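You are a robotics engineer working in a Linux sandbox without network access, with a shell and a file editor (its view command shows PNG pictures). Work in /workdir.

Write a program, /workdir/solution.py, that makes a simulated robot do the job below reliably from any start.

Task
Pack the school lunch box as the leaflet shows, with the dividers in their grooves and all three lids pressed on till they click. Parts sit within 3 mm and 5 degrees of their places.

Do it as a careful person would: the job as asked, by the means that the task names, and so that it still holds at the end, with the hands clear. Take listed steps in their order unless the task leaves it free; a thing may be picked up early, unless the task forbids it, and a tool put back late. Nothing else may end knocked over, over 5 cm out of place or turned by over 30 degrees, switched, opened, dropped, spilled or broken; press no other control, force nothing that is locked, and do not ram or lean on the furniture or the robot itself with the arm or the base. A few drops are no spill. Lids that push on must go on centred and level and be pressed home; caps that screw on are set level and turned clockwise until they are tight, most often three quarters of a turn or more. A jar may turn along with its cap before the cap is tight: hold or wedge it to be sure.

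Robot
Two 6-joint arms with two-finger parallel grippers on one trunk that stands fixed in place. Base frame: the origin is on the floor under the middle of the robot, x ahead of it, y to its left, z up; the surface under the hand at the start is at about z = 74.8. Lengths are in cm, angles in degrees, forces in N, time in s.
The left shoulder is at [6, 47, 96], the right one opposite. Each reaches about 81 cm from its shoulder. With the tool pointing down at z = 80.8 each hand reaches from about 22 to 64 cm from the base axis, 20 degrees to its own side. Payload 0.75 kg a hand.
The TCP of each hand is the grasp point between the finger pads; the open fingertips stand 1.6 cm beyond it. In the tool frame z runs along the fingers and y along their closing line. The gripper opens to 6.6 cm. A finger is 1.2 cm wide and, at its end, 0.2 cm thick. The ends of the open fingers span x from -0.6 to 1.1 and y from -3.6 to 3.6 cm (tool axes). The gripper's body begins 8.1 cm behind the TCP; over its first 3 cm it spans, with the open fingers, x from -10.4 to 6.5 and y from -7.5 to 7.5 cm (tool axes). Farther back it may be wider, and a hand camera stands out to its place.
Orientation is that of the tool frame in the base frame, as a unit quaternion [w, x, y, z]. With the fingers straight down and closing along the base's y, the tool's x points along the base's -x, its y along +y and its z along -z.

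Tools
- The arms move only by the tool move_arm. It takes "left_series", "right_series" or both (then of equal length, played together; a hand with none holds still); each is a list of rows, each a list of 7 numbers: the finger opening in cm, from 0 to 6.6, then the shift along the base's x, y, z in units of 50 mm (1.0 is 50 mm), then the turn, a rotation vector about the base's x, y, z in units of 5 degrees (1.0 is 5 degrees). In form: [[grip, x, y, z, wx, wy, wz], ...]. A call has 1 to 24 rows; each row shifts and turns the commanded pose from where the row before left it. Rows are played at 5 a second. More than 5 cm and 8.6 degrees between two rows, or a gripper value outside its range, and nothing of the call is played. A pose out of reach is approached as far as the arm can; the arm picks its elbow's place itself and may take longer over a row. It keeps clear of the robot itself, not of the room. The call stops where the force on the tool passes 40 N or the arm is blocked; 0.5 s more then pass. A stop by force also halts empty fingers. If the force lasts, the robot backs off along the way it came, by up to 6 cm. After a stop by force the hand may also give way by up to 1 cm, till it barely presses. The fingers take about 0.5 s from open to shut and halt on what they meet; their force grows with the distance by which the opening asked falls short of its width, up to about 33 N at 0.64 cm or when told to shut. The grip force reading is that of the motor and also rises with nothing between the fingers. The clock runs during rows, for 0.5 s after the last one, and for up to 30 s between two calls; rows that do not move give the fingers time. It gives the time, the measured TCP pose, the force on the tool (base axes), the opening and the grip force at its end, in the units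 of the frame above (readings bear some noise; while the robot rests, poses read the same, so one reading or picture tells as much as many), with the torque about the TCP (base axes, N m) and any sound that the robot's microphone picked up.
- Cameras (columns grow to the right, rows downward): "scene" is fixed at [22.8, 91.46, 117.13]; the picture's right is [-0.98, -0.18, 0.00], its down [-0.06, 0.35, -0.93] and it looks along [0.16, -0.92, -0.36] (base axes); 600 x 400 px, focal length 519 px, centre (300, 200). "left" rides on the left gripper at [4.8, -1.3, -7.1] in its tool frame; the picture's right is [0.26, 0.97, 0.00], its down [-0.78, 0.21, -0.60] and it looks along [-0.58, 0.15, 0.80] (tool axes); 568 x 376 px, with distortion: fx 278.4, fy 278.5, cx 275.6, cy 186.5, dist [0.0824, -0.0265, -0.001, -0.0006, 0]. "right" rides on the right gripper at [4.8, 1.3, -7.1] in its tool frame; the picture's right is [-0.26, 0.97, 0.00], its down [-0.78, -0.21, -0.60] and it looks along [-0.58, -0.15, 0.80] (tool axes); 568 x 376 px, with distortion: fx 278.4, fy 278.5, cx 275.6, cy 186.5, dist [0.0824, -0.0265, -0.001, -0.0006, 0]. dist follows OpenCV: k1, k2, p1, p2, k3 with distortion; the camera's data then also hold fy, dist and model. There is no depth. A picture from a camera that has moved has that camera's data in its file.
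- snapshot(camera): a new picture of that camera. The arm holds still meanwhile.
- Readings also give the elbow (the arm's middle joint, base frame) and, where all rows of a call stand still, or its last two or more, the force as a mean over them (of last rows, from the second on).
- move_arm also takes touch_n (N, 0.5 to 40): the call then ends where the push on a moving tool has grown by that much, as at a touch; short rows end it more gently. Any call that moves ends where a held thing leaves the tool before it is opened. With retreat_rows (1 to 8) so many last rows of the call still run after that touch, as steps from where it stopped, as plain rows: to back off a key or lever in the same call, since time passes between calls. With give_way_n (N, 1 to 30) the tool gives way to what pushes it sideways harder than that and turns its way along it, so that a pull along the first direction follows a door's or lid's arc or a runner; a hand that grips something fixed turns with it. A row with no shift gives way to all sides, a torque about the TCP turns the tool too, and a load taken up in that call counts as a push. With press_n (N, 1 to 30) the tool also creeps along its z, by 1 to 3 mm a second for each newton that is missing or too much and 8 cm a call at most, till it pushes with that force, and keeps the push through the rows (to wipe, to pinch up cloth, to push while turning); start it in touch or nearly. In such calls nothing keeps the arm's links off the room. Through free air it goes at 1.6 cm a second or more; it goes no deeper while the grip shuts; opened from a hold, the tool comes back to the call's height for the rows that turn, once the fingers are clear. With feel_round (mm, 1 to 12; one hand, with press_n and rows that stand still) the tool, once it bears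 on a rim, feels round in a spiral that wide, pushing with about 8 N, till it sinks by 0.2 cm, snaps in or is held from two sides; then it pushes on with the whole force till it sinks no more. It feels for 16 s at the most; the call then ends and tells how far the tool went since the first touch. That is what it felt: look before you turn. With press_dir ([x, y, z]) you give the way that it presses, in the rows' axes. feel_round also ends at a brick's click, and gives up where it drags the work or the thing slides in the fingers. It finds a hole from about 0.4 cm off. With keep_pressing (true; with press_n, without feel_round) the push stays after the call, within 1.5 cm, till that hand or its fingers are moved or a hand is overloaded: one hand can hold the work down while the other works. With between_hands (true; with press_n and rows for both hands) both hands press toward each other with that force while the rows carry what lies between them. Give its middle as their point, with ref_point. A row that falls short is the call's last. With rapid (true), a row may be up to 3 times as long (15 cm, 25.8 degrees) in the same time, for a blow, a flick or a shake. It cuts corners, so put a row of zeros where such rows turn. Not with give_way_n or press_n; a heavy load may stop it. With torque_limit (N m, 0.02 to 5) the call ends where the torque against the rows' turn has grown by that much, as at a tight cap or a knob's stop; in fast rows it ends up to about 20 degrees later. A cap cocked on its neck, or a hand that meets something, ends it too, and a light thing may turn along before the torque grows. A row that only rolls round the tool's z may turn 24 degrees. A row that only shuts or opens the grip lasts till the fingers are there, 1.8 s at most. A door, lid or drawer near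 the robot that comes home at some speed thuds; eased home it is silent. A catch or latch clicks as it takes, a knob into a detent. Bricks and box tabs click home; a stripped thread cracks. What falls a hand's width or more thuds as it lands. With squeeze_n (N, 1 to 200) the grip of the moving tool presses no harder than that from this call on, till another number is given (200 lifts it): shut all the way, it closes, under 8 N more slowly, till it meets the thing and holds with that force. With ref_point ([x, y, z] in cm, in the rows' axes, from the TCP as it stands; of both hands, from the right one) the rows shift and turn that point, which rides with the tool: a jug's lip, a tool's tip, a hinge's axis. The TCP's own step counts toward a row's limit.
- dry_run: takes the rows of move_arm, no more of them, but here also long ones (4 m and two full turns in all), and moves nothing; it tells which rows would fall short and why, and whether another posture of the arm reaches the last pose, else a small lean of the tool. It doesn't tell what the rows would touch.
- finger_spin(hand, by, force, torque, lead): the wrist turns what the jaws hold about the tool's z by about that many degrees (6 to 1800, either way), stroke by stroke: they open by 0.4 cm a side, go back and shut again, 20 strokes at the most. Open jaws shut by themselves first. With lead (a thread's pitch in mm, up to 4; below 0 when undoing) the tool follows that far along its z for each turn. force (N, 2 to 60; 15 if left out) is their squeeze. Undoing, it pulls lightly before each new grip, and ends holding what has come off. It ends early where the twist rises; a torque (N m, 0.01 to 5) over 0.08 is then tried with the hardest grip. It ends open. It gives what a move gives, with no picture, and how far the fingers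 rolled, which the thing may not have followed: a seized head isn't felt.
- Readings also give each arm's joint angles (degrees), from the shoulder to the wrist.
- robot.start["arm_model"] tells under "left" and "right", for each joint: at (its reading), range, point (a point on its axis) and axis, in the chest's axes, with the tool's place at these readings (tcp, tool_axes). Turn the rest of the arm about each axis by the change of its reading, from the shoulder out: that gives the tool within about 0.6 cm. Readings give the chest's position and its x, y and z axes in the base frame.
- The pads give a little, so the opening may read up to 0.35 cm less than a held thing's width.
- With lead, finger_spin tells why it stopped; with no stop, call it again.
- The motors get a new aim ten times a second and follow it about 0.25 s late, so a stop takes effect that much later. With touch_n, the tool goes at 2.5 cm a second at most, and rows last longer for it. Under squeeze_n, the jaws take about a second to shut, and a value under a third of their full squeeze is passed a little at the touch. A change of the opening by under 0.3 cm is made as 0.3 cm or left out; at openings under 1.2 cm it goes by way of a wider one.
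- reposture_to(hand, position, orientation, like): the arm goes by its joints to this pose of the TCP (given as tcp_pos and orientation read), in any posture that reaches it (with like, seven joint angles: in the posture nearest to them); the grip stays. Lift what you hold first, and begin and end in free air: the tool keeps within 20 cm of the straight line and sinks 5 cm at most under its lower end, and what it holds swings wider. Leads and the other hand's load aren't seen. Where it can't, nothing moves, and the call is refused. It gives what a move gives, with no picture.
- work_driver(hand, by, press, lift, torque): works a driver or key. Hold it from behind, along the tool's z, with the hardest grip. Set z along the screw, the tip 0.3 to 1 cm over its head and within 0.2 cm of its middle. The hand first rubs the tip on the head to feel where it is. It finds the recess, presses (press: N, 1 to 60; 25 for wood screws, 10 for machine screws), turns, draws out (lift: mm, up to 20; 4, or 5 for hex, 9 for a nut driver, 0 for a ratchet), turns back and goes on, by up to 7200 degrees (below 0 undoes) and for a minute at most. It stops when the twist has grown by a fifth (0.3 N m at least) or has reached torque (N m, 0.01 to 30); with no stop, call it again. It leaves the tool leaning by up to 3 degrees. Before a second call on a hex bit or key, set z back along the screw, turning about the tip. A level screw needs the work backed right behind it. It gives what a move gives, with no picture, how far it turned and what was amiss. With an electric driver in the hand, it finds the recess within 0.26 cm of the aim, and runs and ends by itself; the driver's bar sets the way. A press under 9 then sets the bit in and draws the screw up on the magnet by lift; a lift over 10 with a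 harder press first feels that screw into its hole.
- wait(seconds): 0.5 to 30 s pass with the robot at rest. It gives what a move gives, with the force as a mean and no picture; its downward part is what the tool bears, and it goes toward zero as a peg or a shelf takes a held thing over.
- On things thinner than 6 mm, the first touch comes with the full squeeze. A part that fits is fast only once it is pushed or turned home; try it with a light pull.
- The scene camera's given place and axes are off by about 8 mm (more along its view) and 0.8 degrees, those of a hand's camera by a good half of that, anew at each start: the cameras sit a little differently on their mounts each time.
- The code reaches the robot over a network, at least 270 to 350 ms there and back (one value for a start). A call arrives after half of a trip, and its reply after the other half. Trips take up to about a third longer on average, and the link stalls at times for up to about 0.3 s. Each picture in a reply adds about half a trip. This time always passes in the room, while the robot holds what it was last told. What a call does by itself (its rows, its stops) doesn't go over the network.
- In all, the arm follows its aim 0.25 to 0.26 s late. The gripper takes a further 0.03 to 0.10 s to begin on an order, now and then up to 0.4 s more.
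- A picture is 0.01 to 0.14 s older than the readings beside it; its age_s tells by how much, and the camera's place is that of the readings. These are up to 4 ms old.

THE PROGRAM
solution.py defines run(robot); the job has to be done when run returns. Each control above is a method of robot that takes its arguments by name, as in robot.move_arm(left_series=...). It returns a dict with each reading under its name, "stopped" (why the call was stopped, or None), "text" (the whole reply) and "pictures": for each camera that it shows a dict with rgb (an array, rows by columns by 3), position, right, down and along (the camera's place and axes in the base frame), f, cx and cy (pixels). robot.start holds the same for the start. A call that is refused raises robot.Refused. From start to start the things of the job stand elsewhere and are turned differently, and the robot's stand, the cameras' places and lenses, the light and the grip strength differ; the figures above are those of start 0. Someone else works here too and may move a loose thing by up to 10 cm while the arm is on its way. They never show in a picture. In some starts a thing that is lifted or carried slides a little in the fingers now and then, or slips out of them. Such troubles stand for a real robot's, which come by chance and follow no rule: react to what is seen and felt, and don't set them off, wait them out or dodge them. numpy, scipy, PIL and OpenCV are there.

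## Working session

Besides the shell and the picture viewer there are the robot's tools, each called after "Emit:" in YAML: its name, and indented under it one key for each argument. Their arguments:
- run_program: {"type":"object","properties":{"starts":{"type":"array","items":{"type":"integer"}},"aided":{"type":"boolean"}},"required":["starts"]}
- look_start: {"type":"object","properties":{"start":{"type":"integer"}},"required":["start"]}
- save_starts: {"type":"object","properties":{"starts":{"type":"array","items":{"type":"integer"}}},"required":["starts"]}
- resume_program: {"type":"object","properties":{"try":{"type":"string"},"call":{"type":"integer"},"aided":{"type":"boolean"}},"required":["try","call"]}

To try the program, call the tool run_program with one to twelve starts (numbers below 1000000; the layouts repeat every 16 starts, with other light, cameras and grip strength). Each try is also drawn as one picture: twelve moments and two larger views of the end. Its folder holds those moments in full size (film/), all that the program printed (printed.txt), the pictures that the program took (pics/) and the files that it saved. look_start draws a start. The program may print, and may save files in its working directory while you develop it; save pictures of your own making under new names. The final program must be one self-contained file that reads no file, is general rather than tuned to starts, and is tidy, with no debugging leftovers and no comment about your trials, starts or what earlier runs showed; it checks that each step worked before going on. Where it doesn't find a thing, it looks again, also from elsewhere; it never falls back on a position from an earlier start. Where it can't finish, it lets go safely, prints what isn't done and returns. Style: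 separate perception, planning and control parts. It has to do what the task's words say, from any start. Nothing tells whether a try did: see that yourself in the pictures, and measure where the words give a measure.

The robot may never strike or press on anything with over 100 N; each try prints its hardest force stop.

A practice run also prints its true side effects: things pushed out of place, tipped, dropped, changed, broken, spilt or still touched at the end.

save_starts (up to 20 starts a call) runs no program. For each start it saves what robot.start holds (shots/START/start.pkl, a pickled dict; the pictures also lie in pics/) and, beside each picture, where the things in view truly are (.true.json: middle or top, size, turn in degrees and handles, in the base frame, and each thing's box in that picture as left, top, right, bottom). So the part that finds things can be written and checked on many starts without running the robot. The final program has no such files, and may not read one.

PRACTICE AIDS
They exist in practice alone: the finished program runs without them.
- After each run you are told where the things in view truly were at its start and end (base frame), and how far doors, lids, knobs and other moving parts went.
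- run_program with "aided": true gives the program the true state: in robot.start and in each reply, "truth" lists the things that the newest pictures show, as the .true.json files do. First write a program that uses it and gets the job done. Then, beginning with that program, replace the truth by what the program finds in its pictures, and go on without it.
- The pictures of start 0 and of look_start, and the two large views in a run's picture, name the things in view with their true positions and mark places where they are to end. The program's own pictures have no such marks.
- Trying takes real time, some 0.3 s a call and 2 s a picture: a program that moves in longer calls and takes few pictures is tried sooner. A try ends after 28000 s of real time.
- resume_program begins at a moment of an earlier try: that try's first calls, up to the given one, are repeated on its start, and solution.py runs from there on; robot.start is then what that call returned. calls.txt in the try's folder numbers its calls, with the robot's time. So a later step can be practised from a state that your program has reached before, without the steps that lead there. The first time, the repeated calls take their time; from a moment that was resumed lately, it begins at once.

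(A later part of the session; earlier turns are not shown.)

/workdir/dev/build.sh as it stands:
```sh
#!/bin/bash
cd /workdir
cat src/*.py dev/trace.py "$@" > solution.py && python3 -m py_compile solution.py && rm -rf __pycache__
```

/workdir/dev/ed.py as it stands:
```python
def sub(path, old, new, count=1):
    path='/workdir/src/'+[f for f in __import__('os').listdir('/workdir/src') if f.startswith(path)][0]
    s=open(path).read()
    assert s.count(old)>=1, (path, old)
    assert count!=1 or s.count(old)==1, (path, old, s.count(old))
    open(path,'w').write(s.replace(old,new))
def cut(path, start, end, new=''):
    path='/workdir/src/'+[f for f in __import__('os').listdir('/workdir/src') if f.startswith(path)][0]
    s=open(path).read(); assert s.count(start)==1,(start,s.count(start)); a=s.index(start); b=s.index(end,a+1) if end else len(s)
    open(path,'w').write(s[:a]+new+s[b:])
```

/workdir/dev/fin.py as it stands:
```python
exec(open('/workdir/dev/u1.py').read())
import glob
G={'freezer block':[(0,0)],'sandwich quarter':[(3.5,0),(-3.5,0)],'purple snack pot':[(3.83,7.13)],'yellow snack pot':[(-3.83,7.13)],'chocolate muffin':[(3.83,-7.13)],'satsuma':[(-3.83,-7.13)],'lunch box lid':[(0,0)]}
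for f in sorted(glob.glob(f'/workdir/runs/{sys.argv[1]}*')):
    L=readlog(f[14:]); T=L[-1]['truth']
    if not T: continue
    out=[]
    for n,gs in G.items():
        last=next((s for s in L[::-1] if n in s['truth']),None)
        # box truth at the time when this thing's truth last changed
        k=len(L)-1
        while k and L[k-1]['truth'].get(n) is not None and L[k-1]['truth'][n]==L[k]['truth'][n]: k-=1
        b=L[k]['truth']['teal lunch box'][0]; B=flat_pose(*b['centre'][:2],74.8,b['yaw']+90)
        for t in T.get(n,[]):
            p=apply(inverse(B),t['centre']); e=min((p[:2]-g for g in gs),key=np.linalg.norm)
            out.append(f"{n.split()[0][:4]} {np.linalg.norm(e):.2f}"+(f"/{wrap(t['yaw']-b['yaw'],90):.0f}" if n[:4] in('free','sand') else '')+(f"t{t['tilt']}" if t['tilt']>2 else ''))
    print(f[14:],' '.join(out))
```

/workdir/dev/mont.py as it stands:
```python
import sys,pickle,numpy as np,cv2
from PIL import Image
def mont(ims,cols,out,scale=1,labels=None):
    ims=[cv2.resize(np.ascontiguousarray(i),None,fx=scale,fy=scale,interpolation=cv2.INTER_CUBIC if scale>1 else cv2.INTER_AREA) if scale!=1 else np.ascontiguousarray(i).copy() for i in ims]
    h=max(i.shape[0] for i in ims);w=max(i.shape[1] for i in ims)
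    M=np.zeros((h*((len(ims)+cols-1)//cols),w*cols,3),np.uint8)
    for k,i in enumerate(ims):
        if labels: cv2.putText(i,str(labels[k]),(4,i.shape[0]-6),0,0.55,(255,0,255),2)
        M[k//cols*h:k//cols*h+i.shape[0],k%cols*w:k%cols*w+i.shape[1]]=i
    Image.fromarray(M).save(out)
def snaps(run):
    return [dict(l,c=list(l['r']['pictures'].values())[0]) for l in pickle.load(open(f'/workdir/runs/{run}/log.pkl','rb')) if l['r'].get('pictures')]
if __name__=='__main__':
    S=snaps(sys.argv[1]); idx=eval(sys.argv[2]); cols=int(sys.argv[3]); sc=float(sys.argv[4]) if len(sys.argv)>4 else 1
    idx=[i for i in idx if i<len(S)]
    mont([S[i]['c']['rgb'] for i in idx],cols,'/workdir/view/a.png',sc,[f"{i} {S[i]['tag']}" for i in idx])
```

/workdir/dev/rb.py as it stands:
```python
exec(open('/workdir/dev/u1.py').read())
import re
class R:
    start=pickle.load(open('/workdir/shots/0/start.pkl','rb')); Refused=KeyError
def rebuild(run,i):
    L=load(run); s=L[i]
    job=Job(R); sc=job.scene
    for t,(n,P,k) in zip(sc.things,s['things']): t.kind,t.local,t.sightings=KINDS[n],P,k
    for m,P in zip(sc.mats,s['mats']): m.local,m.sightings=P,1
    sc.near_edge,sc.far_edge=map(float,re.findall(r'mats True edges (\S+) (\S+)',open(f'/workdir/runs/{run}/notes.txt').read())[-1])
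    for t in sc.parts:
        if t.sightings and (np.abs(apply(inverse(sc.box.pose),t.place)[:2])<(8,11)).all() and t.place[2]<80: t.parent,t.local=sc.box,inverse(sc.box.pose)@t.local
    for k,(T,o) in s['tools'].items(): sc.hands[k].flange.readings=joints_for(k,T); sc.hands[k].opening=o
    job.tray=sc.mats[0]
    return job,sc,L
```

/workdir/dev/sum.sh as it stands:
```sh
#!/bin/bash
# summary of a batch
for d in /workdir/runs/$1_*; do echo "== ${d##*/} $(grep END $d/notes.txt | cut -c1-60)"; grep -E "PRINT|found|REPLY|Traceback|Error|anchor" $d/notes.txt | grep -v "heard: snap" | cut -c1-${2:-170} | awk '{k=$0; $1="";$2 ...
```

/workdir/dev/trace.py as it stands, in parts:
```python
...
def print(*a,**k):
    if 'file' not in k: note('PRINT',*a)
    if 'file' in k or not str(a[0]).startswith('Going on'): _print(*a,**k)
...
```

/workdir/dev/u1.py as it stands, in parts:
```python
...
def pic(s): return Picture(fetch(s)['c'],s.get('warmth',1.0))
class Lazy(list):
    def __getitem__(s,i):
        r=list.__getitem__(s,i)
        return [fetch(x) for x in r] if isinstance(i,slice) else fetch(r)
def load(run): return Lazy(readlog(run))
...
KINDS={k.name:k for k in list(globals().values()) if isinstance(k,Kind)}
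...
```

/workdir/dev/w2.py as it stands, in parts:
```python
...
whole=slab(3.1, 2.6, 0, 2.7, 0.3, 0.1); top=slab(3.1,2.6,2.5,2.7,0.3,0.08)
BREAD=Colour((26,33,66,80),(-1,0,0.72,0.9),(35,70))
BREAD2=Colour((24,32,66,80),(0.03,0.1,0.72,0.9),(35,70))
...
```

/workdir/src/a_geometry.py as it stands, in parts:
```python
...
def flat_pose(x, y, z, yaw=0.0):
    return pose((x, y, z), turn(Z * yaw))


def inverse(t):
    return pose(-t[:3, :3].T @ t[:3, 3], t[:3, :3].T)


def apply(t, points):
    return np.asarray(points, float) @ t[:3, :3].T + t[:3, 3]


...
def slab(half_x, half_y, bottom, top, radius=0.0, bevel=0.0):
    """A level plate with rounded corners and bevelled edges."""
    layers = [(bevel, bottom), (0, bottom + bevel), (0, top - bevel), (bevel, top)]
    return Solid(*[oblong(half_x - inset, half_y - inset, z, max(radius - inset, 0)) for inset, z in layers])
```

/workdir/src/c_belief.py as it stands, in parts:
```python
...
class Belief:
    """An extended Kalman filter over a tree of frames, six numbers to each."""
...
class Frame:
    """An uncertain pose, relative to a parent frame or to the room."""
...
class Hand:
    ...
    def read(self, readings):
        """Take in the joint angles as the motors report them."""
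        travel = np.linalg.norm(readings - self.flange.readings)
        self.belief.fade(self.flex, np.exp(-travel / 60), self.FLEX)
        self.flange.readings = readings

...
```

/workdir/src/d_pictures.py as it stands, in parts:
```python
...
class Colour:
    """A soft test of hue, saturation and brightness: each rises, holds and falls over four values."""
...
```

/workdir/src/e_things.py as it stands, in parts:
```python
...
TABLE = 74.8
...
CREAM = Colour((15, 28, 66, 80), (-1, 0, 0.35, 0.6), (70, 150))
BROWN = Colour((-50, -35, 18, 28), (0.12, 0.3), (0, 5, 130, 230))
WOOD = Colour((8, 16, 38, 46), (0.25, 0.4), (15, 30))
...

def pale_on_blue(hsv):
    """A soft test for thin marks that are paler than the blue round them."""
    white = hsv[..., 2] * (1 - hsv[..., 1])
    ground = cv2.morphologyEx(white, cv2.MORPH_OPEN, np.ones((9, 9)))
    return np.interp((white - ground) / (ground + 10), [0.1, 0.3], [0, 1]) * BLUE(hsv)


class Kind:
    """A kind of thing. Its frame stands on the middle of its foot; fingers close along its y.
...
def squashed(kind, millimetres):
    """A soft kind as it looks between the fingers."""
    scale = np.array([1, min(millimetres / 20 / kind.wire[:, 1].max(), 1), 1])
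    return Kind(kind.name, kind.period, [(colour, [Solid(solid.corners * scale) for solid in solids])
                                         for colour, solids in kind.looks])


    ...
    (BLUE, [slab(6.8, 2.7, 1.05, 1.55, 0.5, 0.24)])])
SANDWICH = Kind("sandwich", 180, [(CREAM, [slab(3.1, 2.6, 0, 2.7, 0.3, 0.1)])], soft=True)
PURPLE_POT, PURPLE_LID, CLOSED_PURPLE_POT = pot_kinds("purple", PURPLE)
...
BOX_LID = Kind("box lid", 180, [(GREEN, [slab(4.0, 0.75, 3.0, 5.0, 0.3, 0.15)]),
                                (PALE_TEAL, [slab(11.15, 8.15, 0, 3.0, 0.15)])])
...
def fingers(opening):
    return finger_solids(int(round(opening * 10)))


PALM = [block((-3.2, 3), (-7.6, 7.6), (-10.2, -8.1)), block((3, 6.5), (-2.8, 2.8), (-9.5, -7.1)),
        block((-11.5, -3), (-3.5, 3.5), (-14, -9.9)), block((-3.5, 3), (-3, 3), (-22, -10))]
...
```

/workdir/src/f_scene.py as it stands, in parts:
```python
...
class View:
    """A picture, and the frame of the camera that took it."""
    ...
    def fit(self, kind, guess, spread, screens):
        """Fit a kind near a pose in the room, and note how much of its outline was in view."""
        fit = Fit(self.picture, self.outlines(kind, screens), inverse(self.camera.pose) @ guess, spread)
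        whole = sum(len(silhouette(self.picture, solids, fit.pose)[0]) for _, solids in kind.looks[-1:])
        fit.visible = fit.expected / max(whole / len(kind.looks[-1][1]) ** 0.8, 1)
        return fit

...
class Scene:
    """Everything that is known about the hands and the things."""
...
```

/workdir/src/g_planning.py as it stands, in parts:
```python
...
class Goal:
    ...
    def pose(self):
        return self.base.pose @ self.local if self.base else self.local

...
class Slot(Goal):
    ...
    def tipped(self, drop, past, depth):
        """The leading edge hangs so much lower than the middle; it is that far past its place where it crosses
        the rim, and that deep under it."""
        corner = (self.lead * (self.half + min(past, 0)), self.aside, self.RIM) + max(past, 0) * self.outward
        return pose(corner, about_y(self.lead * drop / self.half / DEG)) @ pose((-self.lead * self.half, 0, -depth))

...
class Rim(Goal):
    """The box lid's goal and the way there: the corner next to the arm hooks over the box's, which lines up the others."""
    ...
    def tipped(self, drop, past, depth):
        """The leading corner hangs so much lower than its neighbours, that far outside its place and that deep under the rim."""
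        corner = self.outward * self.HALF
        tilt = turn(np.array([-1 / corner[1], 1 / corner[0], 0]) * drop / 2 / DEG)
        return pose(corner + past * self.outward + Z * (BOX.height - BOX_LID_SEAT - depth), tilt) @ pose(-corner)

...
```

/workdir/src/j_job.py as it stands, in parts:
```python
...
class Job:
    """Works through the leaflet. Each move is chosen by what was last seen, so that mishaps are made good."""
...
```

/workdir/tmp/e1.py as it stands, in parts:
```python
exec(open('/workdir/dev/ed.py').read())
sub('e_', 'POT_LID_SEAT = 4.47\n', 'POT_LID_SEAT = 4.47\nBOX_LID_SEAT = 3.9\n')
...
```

```bash
cd /workdir && cat > dev/w3.py <<'EOF'
exec(open('/workdir/dev/rb.py').read())
whole=slab(3.1, 2.6, 0, 2.7, 0.3, 0.1)
BREAD=Colour((26,33,50,58),(-1,0,0.72,0.9),(35,70))
def both(hsv): return np.maximum(CREAM(hsv),BREAD(hsv))
V={'A':SANDWICH,'C':Kind('sandwich',180,[(both,[whole])])}
res={k:[] for k in V}
for run in sys.argv[1:]:
    L=load(run); job=Job(R); sc=job.scene; n=0
    for i in range(len(L)):
        s=list.__getitem__(L,i); B=s['things'][0][1]
        for j,(nm,P,k) in enumerate(s['things']):
            if nm!='sandwich' or not k or not (np.abs(apply(inverse(B),P[:3,3])[:2])<(8,4)).all(): continue
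            held=[o for T,o in s['tools'].values() if np.linalg.norm(T[:3,3]-P[:3,3])<3.5 and o<5.5]
            a=apply(inverse(s['cam']),P[:3,3])
            if a[2]<3 or a[2]>40: continue
            n+=1
            if not held and n%5: continue
            ts=s['truth'].get('sandwich quarter'); b=s['truth']['teal lunch box'][0]
            t=min(ts,key=lambda t:np.linalg.norm(np.array(t['centre'])-P[:3,3])); TB=flat_pose(*b['centre'][:2],74.8,b['yaw']+90)
            true=apply(inverse(TB),t['centre'])
            s=L[i]; p=pic(s); cam=Frame(Belief(),None,s['cam'],np.zeros(6)); v=View(sc,p,cam)
            bodies=[(T,fingers(o)+(PALM if q!=s['side'] else [])) for q,(T,o) in s['tools'].items()]
            bodies+=[(q,KINDS[m].body) for jj,(m,q,kk) in enumerate(s['things']) if kk and jj!=j]
            screens=[(inverse(a)@s['cam'],b) for a,b in bodies]
            for q,K in V.items():
                K2=squashed(K,int(held[0]*10+1)) if held else K
                f=v.fit(K2,P,np.diag([.25,.25,.1,1,1,2])**2,screens)
                if f.expected>20:
                    e=apply(inverse(B)@cam.pose@f.pose,Z*1.35)-true
                    res[q].append((bool(held),f.share,np.linalg.norm(e[:2])))
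            s['c']['rgb']=None
for h in (0,1):
  for k,r in res.items():
    r=np.array(r); r=r[r[:,0]==h]
    print('held' if h else 'box',k,len(r),'share %.2f <.55: %.2f err med %.2f 90%% %.2f'%(r[:,1].mean(),(r[:,1]<.55).mean(),np.median(r[:,2]),np.percentile(r[:,2],90)))
EOF
time python3 dev/w3.py 019_start95 019_start83 019_start72 019_start67 019_start88 019_start76 019_start74 019_start60 019_start77
sed -i 's/^BREAD=Colour((26,33,66,80)/BREAD=Colour((26,33,50,58)/; s/^V={.*/V={"C":Kind("sandwich",180,[(both,[whole])]),/' dev/w2.py; python3 dev/w2.py 019_start95 019_start83 019_start72 019_start67 019_start88 019_start76 019_start74 019_start60
```

```text
box A 308 share 0.86 <.55: 0.04 err med 0.10 90% 0.23
box C 307 share 0.89 <.55: 0.01 err med 0.10 90% 0.23
held A 156 share 0.83 <.55: 0.02 err med 0.09 90% 0.24
held C 156 share 0.86 <.55: 0.01 err med 0.08 90% 0.15
flat C 48 found 0.94 share 0.99 err med 0.17 >0.7: 0.02 tilt>5: 0.00
flat B 48 found 1.00 share 0.92 err med 0.22 >0.7: 0.00 tilt>5: 0.00
lean C 34 found 0.85 share 0.91 err med 0.30 >0.7: 0.03 tilt>5: 0.21
lean B 34 found 0.85 share 0.90 err med 0.30 >0.7: 0.03 tilt>5: 0.10
real	1m9.824s
user	1m6.454s
sys	0m2.850s
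```

```bash
cd /workdir && python3 - <<'EOF'
exec(open('/workdir/dev/ed.py').read())
sub('e_', '''BROWN = Colour(''', '''CRUST = Colour((26, 33, 50, 58), (-1, 0, 0.72, 0.9), (35, 70))
BROWN = Colour(''')
sub('e_', '''def pale_on_blue(hsv):''', '''def bread(hsv):
    """A soft test for bread, which is cream in the light and brownish in the shade."""
    return np.maximum(CREAM(hsv), CRUST(hsv))


def pale_on_blue(hsv):''')
sub('e_', '[(CREAM, [slab(3.1', '[(bread, [slab(3.1')
EOF
bash dev/build.sh && cat > tmp/t1.py <<'EOF'
exec(open('/workdir/dev/an.py').read())
sc=Scene([BOX_LID]); sc.box.local=flat_pose(40,0,TABLE,0)
r=Rim(sc.box,flat_pose(0,0,3.9,90),'left'); print(r.HALF,r.outward)
for st in [(1,.3,-.5),(1,.3,.5),(1,-.25,.5),(0,-.15,.6)]:
    print(st,np.round(apply(r.local@r.tipped(*st),np.array([[1,1,0],[1,-1,0],[-1,1,0],[-1,-1,0]])*r.HALF),2).tolist())
EOF
python3 tmp/t1.py
```

```text
[11.15  8.15  0.  ] [1. 1. 0.]
(1, 0.3, -0.5) [[-8.45, 11.45, 5.1], [7.82, 11.47, 6.1], [-8.48, -10.83, 6.1], [7.79, -10.81, 7.1]]
(1, 0.3, 0.5) [[-8.45, 11.45, 4.1], [7.82, 11.47, 5.1], [-8.48, -10.83, 5.1], [7.79, -10.81, 6.1]]
(1, -0.25, 0.5) [[-7.9, 10.9, 4.1], [8.37, 10.92, 5.1], [-7.93, -11.38, 5.1], [8.34, -11.36, 6.1]]
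(0, -0.15, 0.6) [[-8.0, 11.0, 4.0], [8.3, 11.0, 4.0], [-8.0, -11.3, 4.0], [8.3, -11.3, 4.0]]
```

Emit:
run_program:
  starts: [99,104,106,108,111,107,97,115,120,101]
  aided: true

```text
start 99: the program ran to its end; ended at 2352 s after 1028 calls; force stops 0; side effects: lunch dip broken; picture: runs/020_start99/film.png
truly, at the start (base frame, cm): teal lunch box middle [46.2, 3.8, 77.1], turned -90.0 degrees; long divider middle [34.1, 39.1, 78.0], turned -2.0 degrees; short divider middle [33.5, 24.9, 78.0], turned -2.0 degrees; long divider middle [38.4, 39.0, 78.0], turned -2.0 degrees; short divider middle [37.8, 24.8, 78.0], turned -2.0 degrees; freezer block middle [57.5, -20.4, 76.8], turned 0.0 degrees; sandwich quarter middle [35.2, -15.7, 77.4], turned -90.0 degrees; sandwich quarter middle [31.5, -41.3, 76.9], turned -99.0 degrees; purple snack pot middle [31.1, 2.3, 77.3], turned -95.0 degrees; yellow snack pot middle [49.0, -26.2, 78.5], turned -90.0 degrees; satsuma middle [41.6, -21.9, 78.0], turned -90.0 degrees; chocolate muffin middle [33.5, -23.6, 78.3], turned -140.0 degrees; purple pot lid middle [57.5, -36.0, 76.6], turned -90.0 degrees; yellow pot lid middle [49.0, -36.0, 76.6], turned -90.0 degrees; lunch box lid middle [50.7, 33.7, 78.5], turned -92.0 degrees; grey snack board middle [46.2, -26.2, 75.4], turned -90.0 degrees
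truly, at the end (base frame, cm): teal lunch box middle [36.3, -1.6, 77.1], turned -88.0 degrees; long divider middle [36.4, -5.4, 77.2], turned -88.0 degrees; short divider middle [36.0, 5.5, 77.2], turned 2.0 degrees; long divider middle [36.1, 2.2, 77.2], turned 93.0 degrees; short divider middle [36.6, -8.7, 77.2], turned -177.0 degrees; freezer block middle [36.4, -1.5, 76.0], turned -88.0 degrees; sandwich quarter middle [39.9, -1.3, 78.2], turned -87.0 degrees; sandwich quarter middle [32.9, -1.6, 78.2], turned -88.0 degrees; purple snack pot middle [39.8, 5.8, 77.7], turned -124.0 degrees; satsuma middle [32.9, -8.8, 77.2], turned -73.0 degrees; chocolate muffin middle [40.5, -8.5, 77.5], turned -121.0 degrees; purple pot lid middle [39.8, 5.8, 80.3], turned -13.0 degrees; yellow pot lid middle [32.3, 5.4, 80.3], turned -72.0 degrees; lunch box lid middle [36.3, -1.6, 81.1], turned -88.0 degrees; white draining board middle [45.7, 33.8, 76.0], turned -92.0 degrees; grey snack board middle [46.2, -26.2, 75.4], turned -90.0 degrees
The lunch box is packed and closed.

start 104: the program ran to its end; ended at 1938 s after 814 calls; force stops 0; side effects: none; picture: runs/020_start104/film.png
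truly, at the start (base frame, cm): teal lunch box middle [46.2, 3.8, 77.1], turned -90.0 degrees; long divider middle [34.7, 38.8, 78.0], turned 0.0 degrees; short divider middle [34.4, 24.6, 78.0], turned 0.0 degrees; long divider middle [39.0, 38.8, 78.0], turned 0.0 degrees; short divider middle [38.7, 24.6, 78.0], turned 0.0 degrees; freezer block middle [57.5, -20.4, 76.8], turned 0.0 degrees; sandwich quarter middle [35.2, -15.7, 77.4], turned -90.0 degrees; sandwich quarter middle [30.2, -40.2, 77.0], turned 4.0 degrees; purple snack pot middle [30.4, -1.8, 77.3], turned 75.0 degrees; yellow snack pot middle [49.0, -26.2, 78.5], turned -90.0 degrees; satsuma middle [41.6, -21.9, 78.0], turned -90.0 degrees; chocolate muffin middle [41.6, -30.5, 78.3], turned -90.0 degrees; purple pot lid middle [57.5, -36.0, 76.6], turned -90.0 degrees; yellow pot lid middle [32.5, -25.0, 76.6], turned 17.0 degrees; lunch box lid middle [51.4, 33.8, 78.5], turned -90.0 degrees; grey snack board middle [46.2, -26.2, 75.4], turned -90.0 degrees
truly, at the end (base frame, cm): teal lunch box middle [37.7, -0.9, 77.1], turned -90.0 degrees; long divider middle [37.7, -4.7, 77.2], turned -90.0 degrees; short divider middle [37.7, 6.2, 77.2], turned 1.0 degrees; long divider middle [37.7, 2.9, 77.2], turned 90.0 degrees; short divider middle [37.7, -8.1, 77.2], turned 1.0 degrees; freezer block middle [37.7, -1.0, 76.0], turned -90.0 degrees; sandwich quarter middle [34.3, -0.9, 78.2], turned -90.0 degrees; sandwich quarter middle [41.1, -0.9, 78.2], turned 90.0 degrees; purple snack pot middle [41.6, 6.2, 77.7], turned 105.0 degrees; satsuma middle [34.0, -8.1, 77.2], turned -75.0 degrees; chocolate muffin middle [41.5, -8.0, 77.5], turned -60.0 degrees; purple pot lid middle [41.6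, 6.2, 80.2], turned 1.0 degrees; yellow pot lid middle [33.9, 6.1, 80.2], turned -13.0 degrees; lunch box lid middle [37.7, -0.9, 81.1], turned -90.0 degrees; white draining board middle [46.3, 33.8, 76.0], turned -90.0 degrees; grey snack board middle [46.2, -26.2, 75.4], turned -90.0 degrees
The lunch box is packed and closed.

start 106: the program ran to its end; ended at 2347 s after 1066 calls; force stops 0; side effects: none; picture: runs/020_start106/film.png
truly, at the start (base frame, cm): teal lunch box middle [51.2, -6.2, 77.1], turned -90.0 degrees; long divider middle [39.7, 28.8, 78.0], turned 0.0 degrees; short divider middle [39.4, 14.6, 78.0], turned 0.0 degrees; long divider middle [44.0, 28.8, 78.0], turned 0.0 degrees; short divider middle [43.7, 14.6, 78.0], turned 0.0 degrees; freezer block middle [62.5, -30.4, 76.8], turned 0.0 degrees; sandwich quarter middle [37.8, -17.0, 76.2], turned -172.0 degrees; sandwich quarter middle [37.4, -51.1, 77.0], turned 90.0 degrees; purple snack pot middle [38.0, -25.0, 78.5], turned 78.0 degrees; yellow snack pot middle [54.0, -36.2, 78.5], turned -90.0 degrees; satsuma middle [46.6, -31.9, 78.0], turned -90.0 degrees; chocolate muffin middle [46.6, -40.5, 78.3], turned -90.0 degrees; purple pot lid middle [38.2, -35.6, 76.6], turned 169.0 degrees; yellow pot lid middle [54.0, -46.0, 76.6], turned -90.0 degrees; lunch box lid middle [56.4, 23.8, 78.5], turned -90.0 degrees; grey snack board middle [51.2, -36.2, 75.4], turned -90.0 degrees
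truly, at the end (base frame, cm): teal lunch box middle [42.0, -2.3, 77.1], turned -89.0 degrees; long divider middle [42.0, -6.2, 77.2], turned -89.0 degrees; short divider middle [41.9, 4.9, 77.2], turned 2.0 degrees; long divider middle [41.9, 1.5, 77.2], turned 91.0 degrees; short divider middle [42.0, -9.4, 77.2], turned 1.0 degrees; freezer block middle [41.9, -2.1, 76.0], turned -90.0 degrees; sandwich quarter middle [45.4, -2.1, 78.2], turned 91.0 degrees; sandwich quarter middle [38.5, -2.4, 78.2], turned 91.0 degrees; purple snack pot middle [45.6, 5.0, 77.7], turned 123.0 degrees; yellow snack pot middle [38.0, 4.6, 77.7], turned -15.0 degrees; satsuma middle [38.3, -9.6, 77.2], turned -59.0 degrees; chocolate muffin middle [45.9, -9.4, 77.5], turned -59.0 degrees; purple pot lid middle [45.6, 5.0, 80.2], turned -85.0 degrees; yellow pot lid middle [38.0, 4.6, 80.2], turned 0.0 degrees; lunch box lid middle [42.0, -2.3, 81.1], turned -89.0 degrees; grey snack board middle [51.2, -36.2, 75.4], turned -90.0 degrees
The lunch box is packed and closed.

start 108: the program ran to its end; ended at 2372 s after 1038 calls; force stops 0; side effects: none; picture: runs/020_start108/film.png
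truly, at the start (base frame, cm): teal lunch box middle [56.2, 8.8, 77.1], turned -90.0 degrees; long divider middle [44.7, 43.8, 78.0], turned 0.0 degrees; short divider middle [44.4, 29.6, 78.0], turned 0.0 degrees; long divider middle [49.0, 43.8, 78.0], turned 0.0 degrees; short divider middle [48.7, 29.6, 78.0], turned 0.0 degrees; freezer block middle [67.5, -15.4, 76.8], turned 0.0 degrees; sandwich quarter middle [43.1, -1.9, 76.2], turned -20.0 degrees; sandwich quarter middle [43.7, -36.3, 77.1], turned 61.0 degrees; purple snack pot middle [59.0, -11.4, 78.5], turned -90.0 degrees; yellow snack pot middle [59.0, -21.2, 78.5], turned -90.0 degrees; satsuma middle [51.6, -16.9, 78.0], turned -90.0 degrees; chocolate muffin middle [42.9, -21.3, 78.3], turned 106.0 degrees; purple pot lid middle [67.5, -31.0, 76.6], turned -90.0 degrees; yellow pot lid middle [59.0, -31.0, 76.6], turned -90.0 degrees; lunch box lid middle [61.4, 38.8, 78.5], turned -90.0 degrees; grey snack board middle [56.2, -21.2, 75.4], turned -90.0 degrees
truly, at the end (base frame, cm): teal lunch box middle [46.7, 13.8, 77.1], turned -90.0 degrees; long divider middle [46.6, 10.0, 77.2], turned -90.0 degrees; short divider middle [46.7, 20.9, 77.2], turned 0.0 degrees; long divider middle [46.7, 17.6, 77.2], turned 90.0 degrees; short divider middle [46.7, 6.7, 77.2], turned 0.0 degrees; freezer block middle [46.6, 13.8, 76.0], turned -90.0 degrees; sandwich quarter middle [43.2, 13.9, 78.2], turned 90.0 degrees; sandwich quarter middle [50.1, 13.9, 78.2], turned -90.0 degrees; purple snack pot middle [50.5, 20.9, 77.7], turned -62.0 degrees; yellow snack pot middle [42.8, 20.9, 77.7], turned -60.0 degrees; satsuma middle [42.8, 6.8, 77.2], turned -59.0 degrees; chocolate muffin middle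 [50.5, 6.8, 77.5], turned -164.0 degrees; purple pot lid middle [50.5, 20.9, 80.2], turned -60.0 degrees; yellow pot lid middle [42.8, 20.9, 80.2], turned -60.0 degrees; lunch box lid middle [46.7, 13.8, 81.1], turned -90.0 degrees; white draining board middle [56.2, 38.8, 76.0], turned -90.0 degrees
The lunch box is packed and closed.

start 111: the program ran to its end; ended at 2097 s after 864 calls; force stops 0; side effects: none; picture: runs/020_start111/film.png
truly, at the start (base frame, cm): teal lunch box middle [46.2, -6.2, 77.1], turned -90.0 degrees; long divider middle [34.7, 28.8, 78.0], turned 0.0 degrees; short divider middle [34.4, 14.6, 78.0], turned 0.0 degrees; long divider middle [39.0, 28.8, 78.0], turned 0.0 degrees; short divider middle [38.7, 14.6, 78.0], turned 0.0 degrees; freezer block middle [56.9, -30.6, 76.8], turned -1.0 degrees; sandwich quarter middle [34.6, -25.6, 77.4], turned -91.0 degrees; sandwich quarter middle [31.0, -50.7, 77.2], turned 134.0 degrees; purple snack pot middle [30.5, -2.4, 77.3], turned -99.0 degrees; yellow snack pot middle [48.3, -36.3, 78.5], turned -91.0 degrees; satsuma middle [30.2, -16.7, 76.8], turned -120.0 degrees; chocolate muffin middle [40.9, -40.5, 78.3], turned -91.0 degrees; purple pot lid middle [56.7, -46.2, 76.6], turned -91.0 degrees; yellow pot lid middle [33.9, -35.7, 76.6], turned -179.0 degrees; lunch box lid middle [51.4, 23.8, 78.5], turned -90.0 degrees; grey snack board middle [45.5, -36.2, 75.4], turned -91.0 degrees
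truly, at the end (base frame, cm): teal lunch box middle [37.9, -1.9, 77.1], turned -90.0 degrees; long divider middle [37.9, -5.8, 77.2], turned -90.0 degrees; short divider middle [37.9, 5.2, 77.2], turned -1.0 degrees; long divider middle [37.9, 2.0, 77.2], turned 90.0 degrees; short divider middle [37.8, -9.0, 77.2], turned 0.0 degrees; freezer block middle [37.8, -1.8, 76.0], turned -90.0 degrees; sandwich quarter middle [41.3, -1.9, 78.2], turned -91.0 degrees; sandwich quarter middle [34.4, -1.8, 78.2], turned 90.0 degrees; purple snack pot middle [41.7, 5.4, 77.7], turned -69.0 degrees; yellow snack pot middle [34.2, 5.3, 77.7], turned -17.0 degrees; satsuma middle [34.1, -9.0, 77.2], turned -122.0 degrees; chocolate muffin middle [41.6, -8.8, 77.5], turned -46.0 degrees; purple pot lid middle [41.7, 5.4, 80.2], turned 2.0 degrees; yellow pot lid middle [34.2, 5.3, 80.2], turned -59.0 degrees; lunch box lid middle [37.9, -1.9, 81.1], turned -90.0 degrees; grey snack board middle [45.5, -36.2, 75.4], turned -91.0 degrees
The lunch box is packed and closed.

start 107: the program ran to its end; ended at 2192 s after 931 calls; force stops 0; side effects: none; picture: runs/020_start107/film.png
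truly, at the start (base frame, cm): teal lunch box middle [51.2, -1.2, 77.1], turned -90.0 degrees; long divider middle [39.7, 33.8, 78.0], turned 0.0 degrees; short divider middle [39.4, 19.6, 78.0], turned 0.0 degrees; long divider middle [44.0, 33.8, 78.0], turned 0.0 degrees; short divider middle [43.7, 19.6, 78.0], turned 0.0 degrees; freezer block middle [61.8, -25.4, 76.8], turned -3.0 degrees; sandwich quarter middle [38.0, -19.3, 77.4], turned -38.0 degrees; sandwich quarter middle [37.0, -45.0, 77.0], turned 177.0 degrees; purple snack pot middle [53.5, -21.0, 78.5], turned -93.0 degrees; yellow snack pot middle [53.1, -30.8, 78.5], turned -93.0 degrees; satsuma middle [35.5, -9.3, 76.8], turned -63.0 degrees; chocolate muffin middle [35.9, -30.5, 78.3], turned -130.0 degrees; purple pot lid middle [61.1, -40.9, 76.6], turned -93.0 degrees; yellow pot lid middle [52.7, -40.6, 76.6], turned -93.0 degrees; lunch box lid middle [56.4, 28.8, 78.5], turned -90.0 degrees; grey snack board middle [50.3, -30.7, 75.4], turned -93.0 degrees
truly, at the end (base frame, cm): teal lunch box middle [43.1, 0.5, 77.1], turned -89.0 degrees; long divider middle [43.1, -3.3, 77.2], turned -89.0 degrees; short divider middle [42.9, 7.6, 77.2], turned 1.0 degrees; long divider middle [43.0, 4.3, 77.2], turned 91.0 degrees; short divider middle [43.2, -6.7, 77.2], turned 1.0 degrees; freezer block middle [43.0, 0.4, 76.0], turned -89.0 degrees; sandwich quarter middle [39.7, 0.5, 78.2], turned -89.0 degrees; sandwich quarter middle [46.6, 0.6, 78.2], turned -89.0 degrees; purple snack pot middle [46.8, 7.6, 77.7], turned -48.0 degrees; satsuma middle [39.5, -6.7, 77.2], turned -61.0 degrees; chocolate muffin middle [47.0, -6.4, 77.5], turned -83.0 degrees; purple pot lid middle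 [46.8, 7.6, 80.2], turned -17.0 degrees; yellow pot lid middle [39.2, 7.6, 80.2], turned -1.0 degrees; lunch box lid middle [43.1, 0.5, 81.1], turned -89.0 degrees; grey snack board middle [50.3, -30.7, 75.4], turned -93.0 degrees; white draining board middle [51.3, 28.8, 76.0], turned -90.0 degrees
The lunch box is packed and closed.

start 97: the program ran to its end; ended at 2102 s after 927 calls; force stops 0; side effects: none; picture: runs/020_start97/film.png
truly, at the start (base frame, cm): teal lunch box middle [46.2, 13.8, 77.1], turned -90.0 degrees; long divider middle [34.7, 48.8, 78.0], turned 0.0 degrees; short divider middle [34.4, 34.6, 78.0], turned 0.0 degrees; long divider middle [39.0, 48.8, 78.0], turned 0.0 degrees; short divider middle [38.7, 34.6, 78.0], turned 0.0 degrees; freezer block middle [56.5, -10.6, 76.8], turned 0.0 degrees; sandwich quarter middle [31.6, -3.4, 77.4], turned -43.0 degrees; sandwich quarter middle [30.5, -31.3, 77.1], turned 174.0 degrees; purple snack pot middle [48.0, -6.6, 78.5], turned -90.0 degrees; yellow snack pot middle [48.0, -16.4, 78.5], turned -90.0 degrees; satsuma middle [40.6, -12.1, 78.0], turned -90.0 degrees; chocolate muffin middle [32.3, -16.7, 78.3], turned -159.0 degrees; purple pot lid middle [56.6, -26.2, 76.6], turned -90.0 degrees; yellow pot lid middle [48.1, -26.2, 76.6], turned -90.0 degrees; lunch box lid middle [51.4, 43.8, 78.5], turned -90.0 degrees; white draining board middle [46.2, 43.8, 76.0], turned -90.0 degrees
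truly, at the end (base frame, cm): teal lunch box middle [36.9, 16.8, 77.1], turned -89.0 degrees; long divider middle [36.8, 20.6, 77.2], turned 91.0 degrees; short divider middle [36.8, 24.0, 77.2], turned 0.0 degrees; long divider middle [36.9, 13.0, 77.2], turned -89.0 degrees; short divider middle [37.0, 9.6, 77.2], turned 1.0 degrees; freezer block middle [36.9, 16.9, 76.0], turned 91.0 degrees; sandwich quarter middle [40.3, 17.0, 78.2], turned 91.0 degrees; sandwich quarter middle [33.4, 16.8, 78.2], turned -89.0 degrees; purple snack pot middle [40.7, 23.9, 77.7], turned -129.0 degrees; yellow snack pot middle [33.0, 23.9, 77.7], turned -46.0 degrees; satsuma middle [33.2, 9.6, 77.2], turned -19.0 degrees; chocolate muffin middle [40.8, 9.8, 77.5], turned -108.0 degrees; purple pot lid middle [40.7, 23.9, 80.2], turned -57.0 degrees; yellow pot lid middle [33.0, 23.9, 80.2], turned -73.0 degrees; lunch box lid middle [36.9, 16.8, 81.1], turned -89.0 degrees; white draining board middle [46.2, 43.8, 76.0], turned -90.0 degrees
The lunch box is packed and closed.

start 115: the program ran to its end; ended at 2007 s after 818 calls; force stops 0; side effects: none; picture: runs/020_start115/film.png
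truly, at the start (base frame, cm): teal lunch box middle [46.2, 3.8, 77.1], turned -90.0 degrees; long divider middle [34.1, 39.1, 78.0], turned -2.0 degrees; short divider middle [33.5, 24.9, 78.0], turned -2.0 degrees; long divider middle [38.4, 39.0, 78.0], turned -2.0 degrees; short divider middle [37.8, 24.8, 78.0], turned -2.0 degrees; freezer block middle [57.5, -20.4, 76.8], turned 0.0 degrees; sandwich quarter middle [35.2, -15.7, 77.4], turned -90.0 degrees; sandwich quarter middle [31.4, -41.3, 76.9], turned -99.0 degrees; purple snack pot middle [31.1, 2.3, 77.3], turned -95.0 degrees; yellow snack pot middle [49.0, -26.2, 78.5], turned -90.0 degrees; satsuma middle [41.6, -21.9, 78.0], turned -90.0 degrees; chocolate muffin middle [33.5, -23.6, 78.3], turned -140.0 degrees; purple pot lid middle [57.5, -36.0, 76.6], turned -90.0 degrees; yellow pot lid middle [49.0, -36.0, 76.6], turned -90.0 degrees; lunch box lid middle [50.7, 33.7, 78.5], turned -92.0 degrees; grey snack board middle [46.2, -26.2, 75.4], turned -90.0 degrees
truly, at the end (base frame, cm): teal lunch box middle [36.8, -0.1, 77.1], turned -89.0 degrees; long divider middle [36.9, -4.0, 77.2], turned -89.0 degrees; short divider middle [36.8, 7.1, 77.2], turned 1.0 degrees; long divider middle [36.8, 3.7, 77.2], turned 91.0 degrees; short divider middle [36.9, -7.3, 77.2], turned 1.0 degrees; freezer block middle [36.8, -0.1, 76.0], turned -89.0 degrees; sandwich quarter middle [40.3, -0.1, 78.2], turned -90.0 degrees; sandwich quarter middle [33.4, -0.1, 78.2], turned -89.0 degrees; purple snack pot middle [40.6, 7.0, 77.7], turned -126.0 degrees; satsuma middle [33.2, -7.3, 77.2], turned -75.0 degrees; chocolate muffin middle [40.6, -7.3, 77.5], turned -124.0 degrees; purple pot lid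 middle [40.6, 7.0, 80.2], turned 0.0 degrees; yellow pot lid middle [32.9, 7.0, 80.2], turned -74.0 degrees; lunch box lid middle [36.8, -0.1, 81.1], turned -89.0 degrees; white draining board middle [45.5, 33.8, 76.0], turned -92.0 degrees; grey snack board middle [46.2, -26.2, 75.4], turned -90.0 degrees
The lunch box is packed and closed.

start 120: the program ran to its end; ended at 2412 s after 1025 calls; force stops 0; side effects: none; picture: runs/020_start120/film.png
truly, at the start (base frame, cm): teal lunch box middle [46.2, 3.8, 77.1], turned -90.0 degrees; long divider middle [34.7, 38.8, 78.0], turned 0.0 degrees; short divider middle [34.4, 24.6, 78.0], turned 0.0 degrees; long divider middle [39.0, 38.8, 78.0], turned 0.0 degrees; short divider middle [38.7, 24.6, 78.0], turned 0.0 degrees; freezer block middle [57.5, -20.4, 76.8], turned 0.0 degrees; sandwich quarter middle [35.2, -15.7, 77.4], turned -90.0 degrees; sandwich quarter middle [30.2, -40.2, 77.0], turned 4.0 degrees; purple snack pot middle [30.4, -1.8, 77.3], turned 75.0 degrees; yellow snack pot middle [49.0, -26.2, 78.5], turned -90.0 degrees; satsuma middle [41.6, -21.9, 78.0], turned -90.0 degrees; chocolate muffin middle [41.6, -30.5, 78.3], turned -90.0 degrees; purple pot lid middle [57.5, -36.0, 76.6], turned -90.0 degrees; yellow pot lid middle [32.5, -25.0, 76.6], turned 17.0 degrees; lunch box lid middle [51.4, 33.8, 78.5], turned -90.0 degrees; grey snack board middle [46.2, -26.2, 75.4], turned -90.0 degrees
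truly, at the end (base frame, cm): teal lunch box middle [38.0, -0.8, 77.1], turned -88.0 degrees; long divider middle [37.9, 3.0, 77.2], turned 92.0 degrees; short divider middle [37.8, 6.3, 77.2], turned 2.0 degrees; long divider middle [38.0, -4.7, 77.2], turned -88.0 degrees; short divider middle [38.1, -8.0, 77.2], turned 2.0 degrees; freezer block middle [38.1, -0.8, 76.0], turned -88.0 degrees; sandwich quarter middle [41.4, -0.6, 78.2], turned 92.0 degrees; sandwich quarter middle [34.5, -0.9, 78.2], turned 92.0 degrees; purple snack pot middle [41.6, 6.4, 77.7], turned 104.0 degrees; yellow snack pot middle [34.1, 6.1, 77.7], turned -73.0 degrees; satsuma middle [34.4, -8.1, 77.2], turned -74.0 degrees; chocolate muffin middle [41.9, -7.9, 77.5], turned -58.0 degrees; purple pot lid middle [41.6, 6.4, 80.2], turned 2.0 degrees; yellow pot lid middle [34.1, 6.1, 80.3], turned -12.0 degrees; lunch box lid middle [38.0, -0.8, 81.1], turned -88.0 degrees; white draining board middle [46.3, 33.8, 76.0], turned -90.0 degrees
The lunch box is packed and closed.

start 101: the program ran to its end; ended at 2024 s after 840 calls; force stops 0; side effects: none; picture: runs/020_start101/film.png
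truly, at the start (base frame, cm): teal lunch box middle [46.2, 3.8, 77.1], turned -90.0 degrees; long divider middle [34.7, 38.8, 78.0], turned 0.0 degrees; short divider middle [34.4, 24.6, 78.0], turned 0.0 degrees; long divider middle [39.0, 38.8, 78.0], turned 0.0 degrees; short divider middle [38.7, 24.6, 78.0], turned 0.0 degrees; freezer block middle [56.2, -20.8, 76.8], turned 3.0 degrees; sandwich quarter middle [31.0, -14.8, 77.4], turned -8.0 degrees; sandwich quarter middle [34.7, -38.1, 77.4], turned -87.0 degrees; purple snack pot middle [47.6, -17.2, 78.5], turned -87.0 degrees; yellow snack pot middle [48.0, -27.0, 78.5], turned -87.0 degrees; satsuma middle [28.7, -30.5, 77.0], turned 156.0 degrees; chocolate muffin middle [40.8, -31.6, 78.3], turned -87.0 degrees; purple pot lid middle [56.9, -36.4, 76.6], turned -87.0 degrees; yellow pot lid middle [48.4, -36.8, 76.6], turned -87.0 degrees; lunch box lid middle [51.4, 33.8, 78.5], turned -90.0 degrees; grey snack board middle [45.2, -27.1, 75.4], turned -87.0 degrees
truly, at the end (base frame, cm): teal lunch box middle [36.8, 1.7, 77.1], turned -88.0 degrees; long divider middle [36.9, -2.2, 77.2], turned -88.0 degrees; short divider middle [36.6, 8.8, 77.2], turned 2.0 degrees; long divider middle [36.7, 5.6, 77.2], turned 92.0 degrees; short divider middle [37.0, -5.4, 77.2], turned 2.0 degrees; freezer block middle [36.6, 1.8, 76.0], turned -89.0 degrees; sandwich quarter middle [40.3, 1.9, 78.2], turned -89.0 degrees; sandwich quarter middle [33.2, 1.7, 78.2], turned 92.0 degrees; purple snack pot middle [40.4, 9.0, 77.7], turned -26.0 degrees; satsuma middle [33.2, -5.5, 77.2], turned -108.0 degrees; chocolate muffin middle [40.8, -5.3, 77.5], turned -70.0 degrees; purple pot lid middle [40.4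, 9.0, 80.2], turned 5.0 degrees; yellow pot lid middle [32.9, 8.8, 80.2], turned 5.0 degrees; lunch box lid middle [36.8, 1.7, 81.1], turned -88.0 degrees; white draining board middle [46.3, 33.8, 76.0], turned -90.0 degrees; grey snack board middle [45.2, -27.1, 75.4], turned -87.0 degrees
The lunch box is packed and closed.
```

```bash
cd /workdir && bash dev/sum.sh 020 170 10; python3 dev/fin.py 020; grep -hE "(INSPECT|LETGO) (box lid)" runs/020_*/notes.txt | cut -c1-130
```

```text
== 020_start101  570  2024 END real 2206 cpu 161 pictures 270 MB 195
  24   149 found 21 [('satsuma', 3, '[ 0.18 -0.19  0.32]', 16, 22)]
 150   588 found 84 []
 570  2024 PRINT The lunch box is packed and closed.
== 020_start104  535  1938 END real 2137 cpu 169 pictures 279 MB 208
  28   185 found 25 []
 535  1938 PRINT The lunch box is packed and closed.
== 020_start106  706  2346 END real 2550 cpu 171 pictures 360 MB 188
  24   135 found 20 []
 352  1228 found 197 []
 453  1544 found 252 []
 706  2346 PRINT The lunch box is packed and closed.
== 020_start107  639  2192 END real 2335 cpu 123 pictures 292 MB 183
  22   129 found 19 []
 128   476 PRINT Going on after a mishap: the short divider missed its grooves.
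 639  2192 PRINT The lunch box is packed and closed.
== 020_start108  705  2372 END real 2610 cpu 176 pictures 333 MB 221
  28   193 found 26 []
 663  2235 PRINT Going on after a mishap: the left hand doesn't get to its aim.
 705  2372 PRINT The lunch box is packed and closed.
== 020_start111  568  2097 END real 2329 cpu 240 pictures 296 MB 259
  47   321 found 40 []
 128   586 found 71 []
 333  1300 found 187 []
 568  2097 PRINT The lunch box is packed and closed.
== 020_start115  553  2007 END real 2096 cpu 146 pictures 265 MB 196
  23   140 found 20 []
 187   711  REPLY stopped in row 5 (right hand): the held thing left the tool; the commanded pose is now the measured one
 187   711  anchor
 188   712 PRINT Going on after a mishap: the freezer block slipped out of the fingers.
 193   732 found 101 []
 512  1866  REPLY stopped in row 5 (left hand): the held thing left the tool; the commanded pose is now the measured one
 512  1866 PRINT Going on after a mishap: the box lid slipped out of the fingers.
 512  1866  anchor
 517  1886 found 250 []
 553  2007 PRINT The lunch box is packed and closed.
== 020_start120  701  2412 END real 2666 cpu 181 pictures 324 MB 196
  24   146 found 21 []
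  36   196 found 26 []
 189   710  REPLY stopped in row 6 (right hand): the held thing left the tool; the commanded pose is now the measured one
 189   710 PRINT Going on after a mishap: the freezer block slipped out of the fingers.
 190   713  anchor
 195   729 found 103 []
 346  1247 found 180 []
 701  2412 PRINT The lunch box is packed and closed.
== 020_start97  620  2102 END real 2376 cpu 204 pictures 307 MB 228
  35   229 found 30 []
 414  1454 found 211 []
 620  2102 PRINT The lunch box is packed and closed.
== 020_start99  711  2352 END real 2572 cpu 166 pictures 317 MB 203
  26   162 found 23 []
 140   533 PRINT Going on after a mishap: the short divider isn't where it should be.
 146   559 found 76 []
 432  1465  REPLY heard: crack
 711  2352 PRINT The lunch box is packed and closed.
020_start101 free 0.22/-1 sand 0.08/-1 sand 0.16/0 purp 0.05 yell 0.21 choc 0.08 sats 0.06 lunc 0.00
020_start104 free 0.10/0 sand 0.10/0 sand 0.10/0 purp 0.08 yell 0.13 choc 0.04 sats 0.15 lunc 0.00
020_start106 free 0.22/-1 sand 0.17/0 sand 0.04/0 purp 0.15 yell 0.17 choc 0.07 sats 0.10 lunc 0.00
020_start107 free 0.14/0 sand 0.12/0 sand 0.04/0 purp 0.10 yell 0.07 choc 0.17 sats 0.11 lunc 0.00
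020_start108 free 0.10/0 sand 0.10/0 sand 0.14/0 purp 0.04 yell 0.08 choc 0.13 sats 0.15 lunc 0.00
020_start111 free 0.14/0 sand 0.10/-1 sand 0.10/0 purp 0.17 yell 0.15 choc 0.26 sats 0.04 lunc 0.00
020_start115 free 0.00/0 sand 0.06/-1 sand 0.12/0 purp 0.13 yell 0.07 choc 0.21 sats 0.11 lunc 0.00
020_start120 free 0.10/0 sand 0.13/0 sand 0.02/0 purp 0.06 yell 0.20 choc 0.21 sats 0.05 lunc 0.00
020_start97 free 0.10/0 sand 0.17/0 sand 0.06/0 purp 0.13 yell 0.07 choc 0.07 sats 0.01 lunc 0.00
020_start99 free 0.14/0 sand 0.21/1 sand 0.16/0 purp 0.16 yell 0.08 choc 0.15 sats 0.19 lunc 0.00
 544  1946  LETGO box lid fall 0.00 true [-0.  -0.   6.6] foot 3.9 y-88 t1 est [ 0.   -0.12  6.52] y-89.8 t0.1
 551  1970 INSPECT box lid true [-0.  -0.   6.4] foot 3.9 y-88 t0 est [ 0.03 -0.16  6.34] y-89.8 t1.0
 569  2019 INSPECT box lid true [-0.  -0.   6.3] foot 3.8 y-88 t0 est [-0.03 -0.06  6.24] y-89.8 t1.0
 507  1855  LETGO box lid fall 0.00 true [0.  0.  6.5] foot 3.9 y-90 t0 est [0.2  0.06 6.47] y-89.7 t0.2
 514  1879 INSPECT box lid true [0.  0.  6.4] foot 3.9 y-90 t0 est [0.19 0.08 6.42] y-90.0 t0.2
 534  1934 INSPECT box lid true [0.  0.  6.3] foot 3.8 y-90 t0 est [ 0.12 -0.01  6.28] y-89.9 t0.2
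 678  2267  LETGO box lid fall 0.00 true [0.  0.  6.5] foot 4.0 y-89 t0 est [-0.    0.05  6.51] y-89.9 t0.3
 685  2290 INSPECT box lid true [-0.  -0.1  6.4] foot 3.9 y-89 t0 est [ 0.01 -0.    6.44] y-89.8 t1.2
 705  2342 INSPECT box lid true [-0.  -0.   6.3] foot 3.8 y-89 t0 est [ 0.04 -0.16  6.42] y-89.8 t1.0
 615  2117  LETGO box lid fall 0.00 true [0.  0.  6.5] foot 3.9 y-89 t1 est [0.03 0.1  6.46] y-89.6 t0.2
 622  2141 INSPECT box lid true [0.  0.  6.4] foot 3.9 y-89 t0 est [0.   0.11 6.47] y-89.8 t0.2
 638  2187 INSPECT box lid true [0.  0.  6.3] foot 3.8 y-89 t0 est [-0.03  0.17  6.36] y-89.8 t0.3
 681  2294  LETGO box lid fall 0.00 true [ 0.  -0.3  6.8] foot 3.9 y-90 t2 est [-0.2  -0.22  6.72] y90.0 t0.4
 688  2321 INSPECT box lid true [ 0.  -0.3  6.7] foot 3.9 y-90 t2 est [-0.18 -0.28  6.49] y90.4 t1.8
 704  2367 INSPECT box lid true [0.  0.  6.3] foot 3.8 y-90 t0 est [-0.44 -0.44  6.41] y91.8 t2.3
 545  2027  LETGO box lid fall 0.00 true [0.  0.  6.5] foot 4.0 y-90 t0 est [ 0.12 -0.05  6.63] y-89.8 t0.2
 552  2050 INSPECT box lid true [0.  0.  6.4] foot 3.9 y-90 t0 est [ 0.14 -0.02  6.35] y-89.8 t0.3
 567  2093 INSPECT box lid true [0.  0.  6.3] foot 3.8 y-90 t0 est [ 0.11 -0.07  6.27] y-89.7 t0.7
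 531  1938  LETGO box lid fall 0.00 true [0.  0.  6.5] foot 3.8 y-89 t1 est [-0.07 -0.1   6.54] y-89.7 t0.1
 537  1958 INSPECT box lid true [0.  0.  6.4] foot 3.9 y-89 t0 est [-0.05 -0.07  6.41] y-89.6 t0.3
 552  2002 INSPECT box lid true [0.  0.  6.3] foot 3.8 y-89 t0 est [-0.07 -0.1   6.27] y-89.6 t0.2
 654  2263  LETGO box lid fall 0.00 true [ 0.5  -0.11  7.  ] foot 4.3 y-88 t1 est [0.44 0.09 6.91] y-89.3 t0.4
 660  2283 INSPECT box lid true [ 0.6  -0.01  6.7 ] foot 3.8 y-89 t3 est [0.52 0.12 6.63] y-89.4 t2.1
 675  2333  LETGO box lid fall 0.00 true [-0.  -0.1  6.6] foot 4.0 y-88 t0 est [-0.04  0.12  6.61] y90.0 t0.2
 682  2358 INSPECT box lid true [-0.   0.   6.4] foot 3.9 y-88 t0 est [-0.03  0.09  6.39] y90.2 t0.6
 700  2407 INSPECT box lid true [0.  0.  6.3] foot 3.8 y-88 t0 est [-0.06  0.01  6.26] y90.3 t0.7
 595  2032  LETGO box lid fall 0.00 true [ 0.1 -0.2  6.9] foot 4.2 y-89 t1 est [-0.05 -0.09  6.7 ] y-90.0 t0.3
 601  2049 INSPECT box lid true [0.  0.  6.4] foot 3.9 y-89 t0 est [-0.12 -0.1   6.47] y-90.1 t0.2
 619  2096 INSPECT box lid true [0.  0.  6.3] foot 3.8 y-89 t0 est [-0.16 -0.12  6.41] y-90.1 t0.2
 685  2278  LETGO box lid fall 0.00 true [-0.   0.   6.6] foot 3.9 y-87 t1 est [-0.02  0.04  6.52] y-89.8 t0.3
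 692  2301 INSPECT box lid true [-0.   0.   6.4] foot 3.9 y-87 t0 est [-0.01  0.05  6.4 ] y-89.9 t0.3
 710  2348 INSPECT box lid true [0.  0.  6.3] foot 3.8 y-88 t0 est [-0.06 -0.02  6.28] y-89.9 t0.3
```

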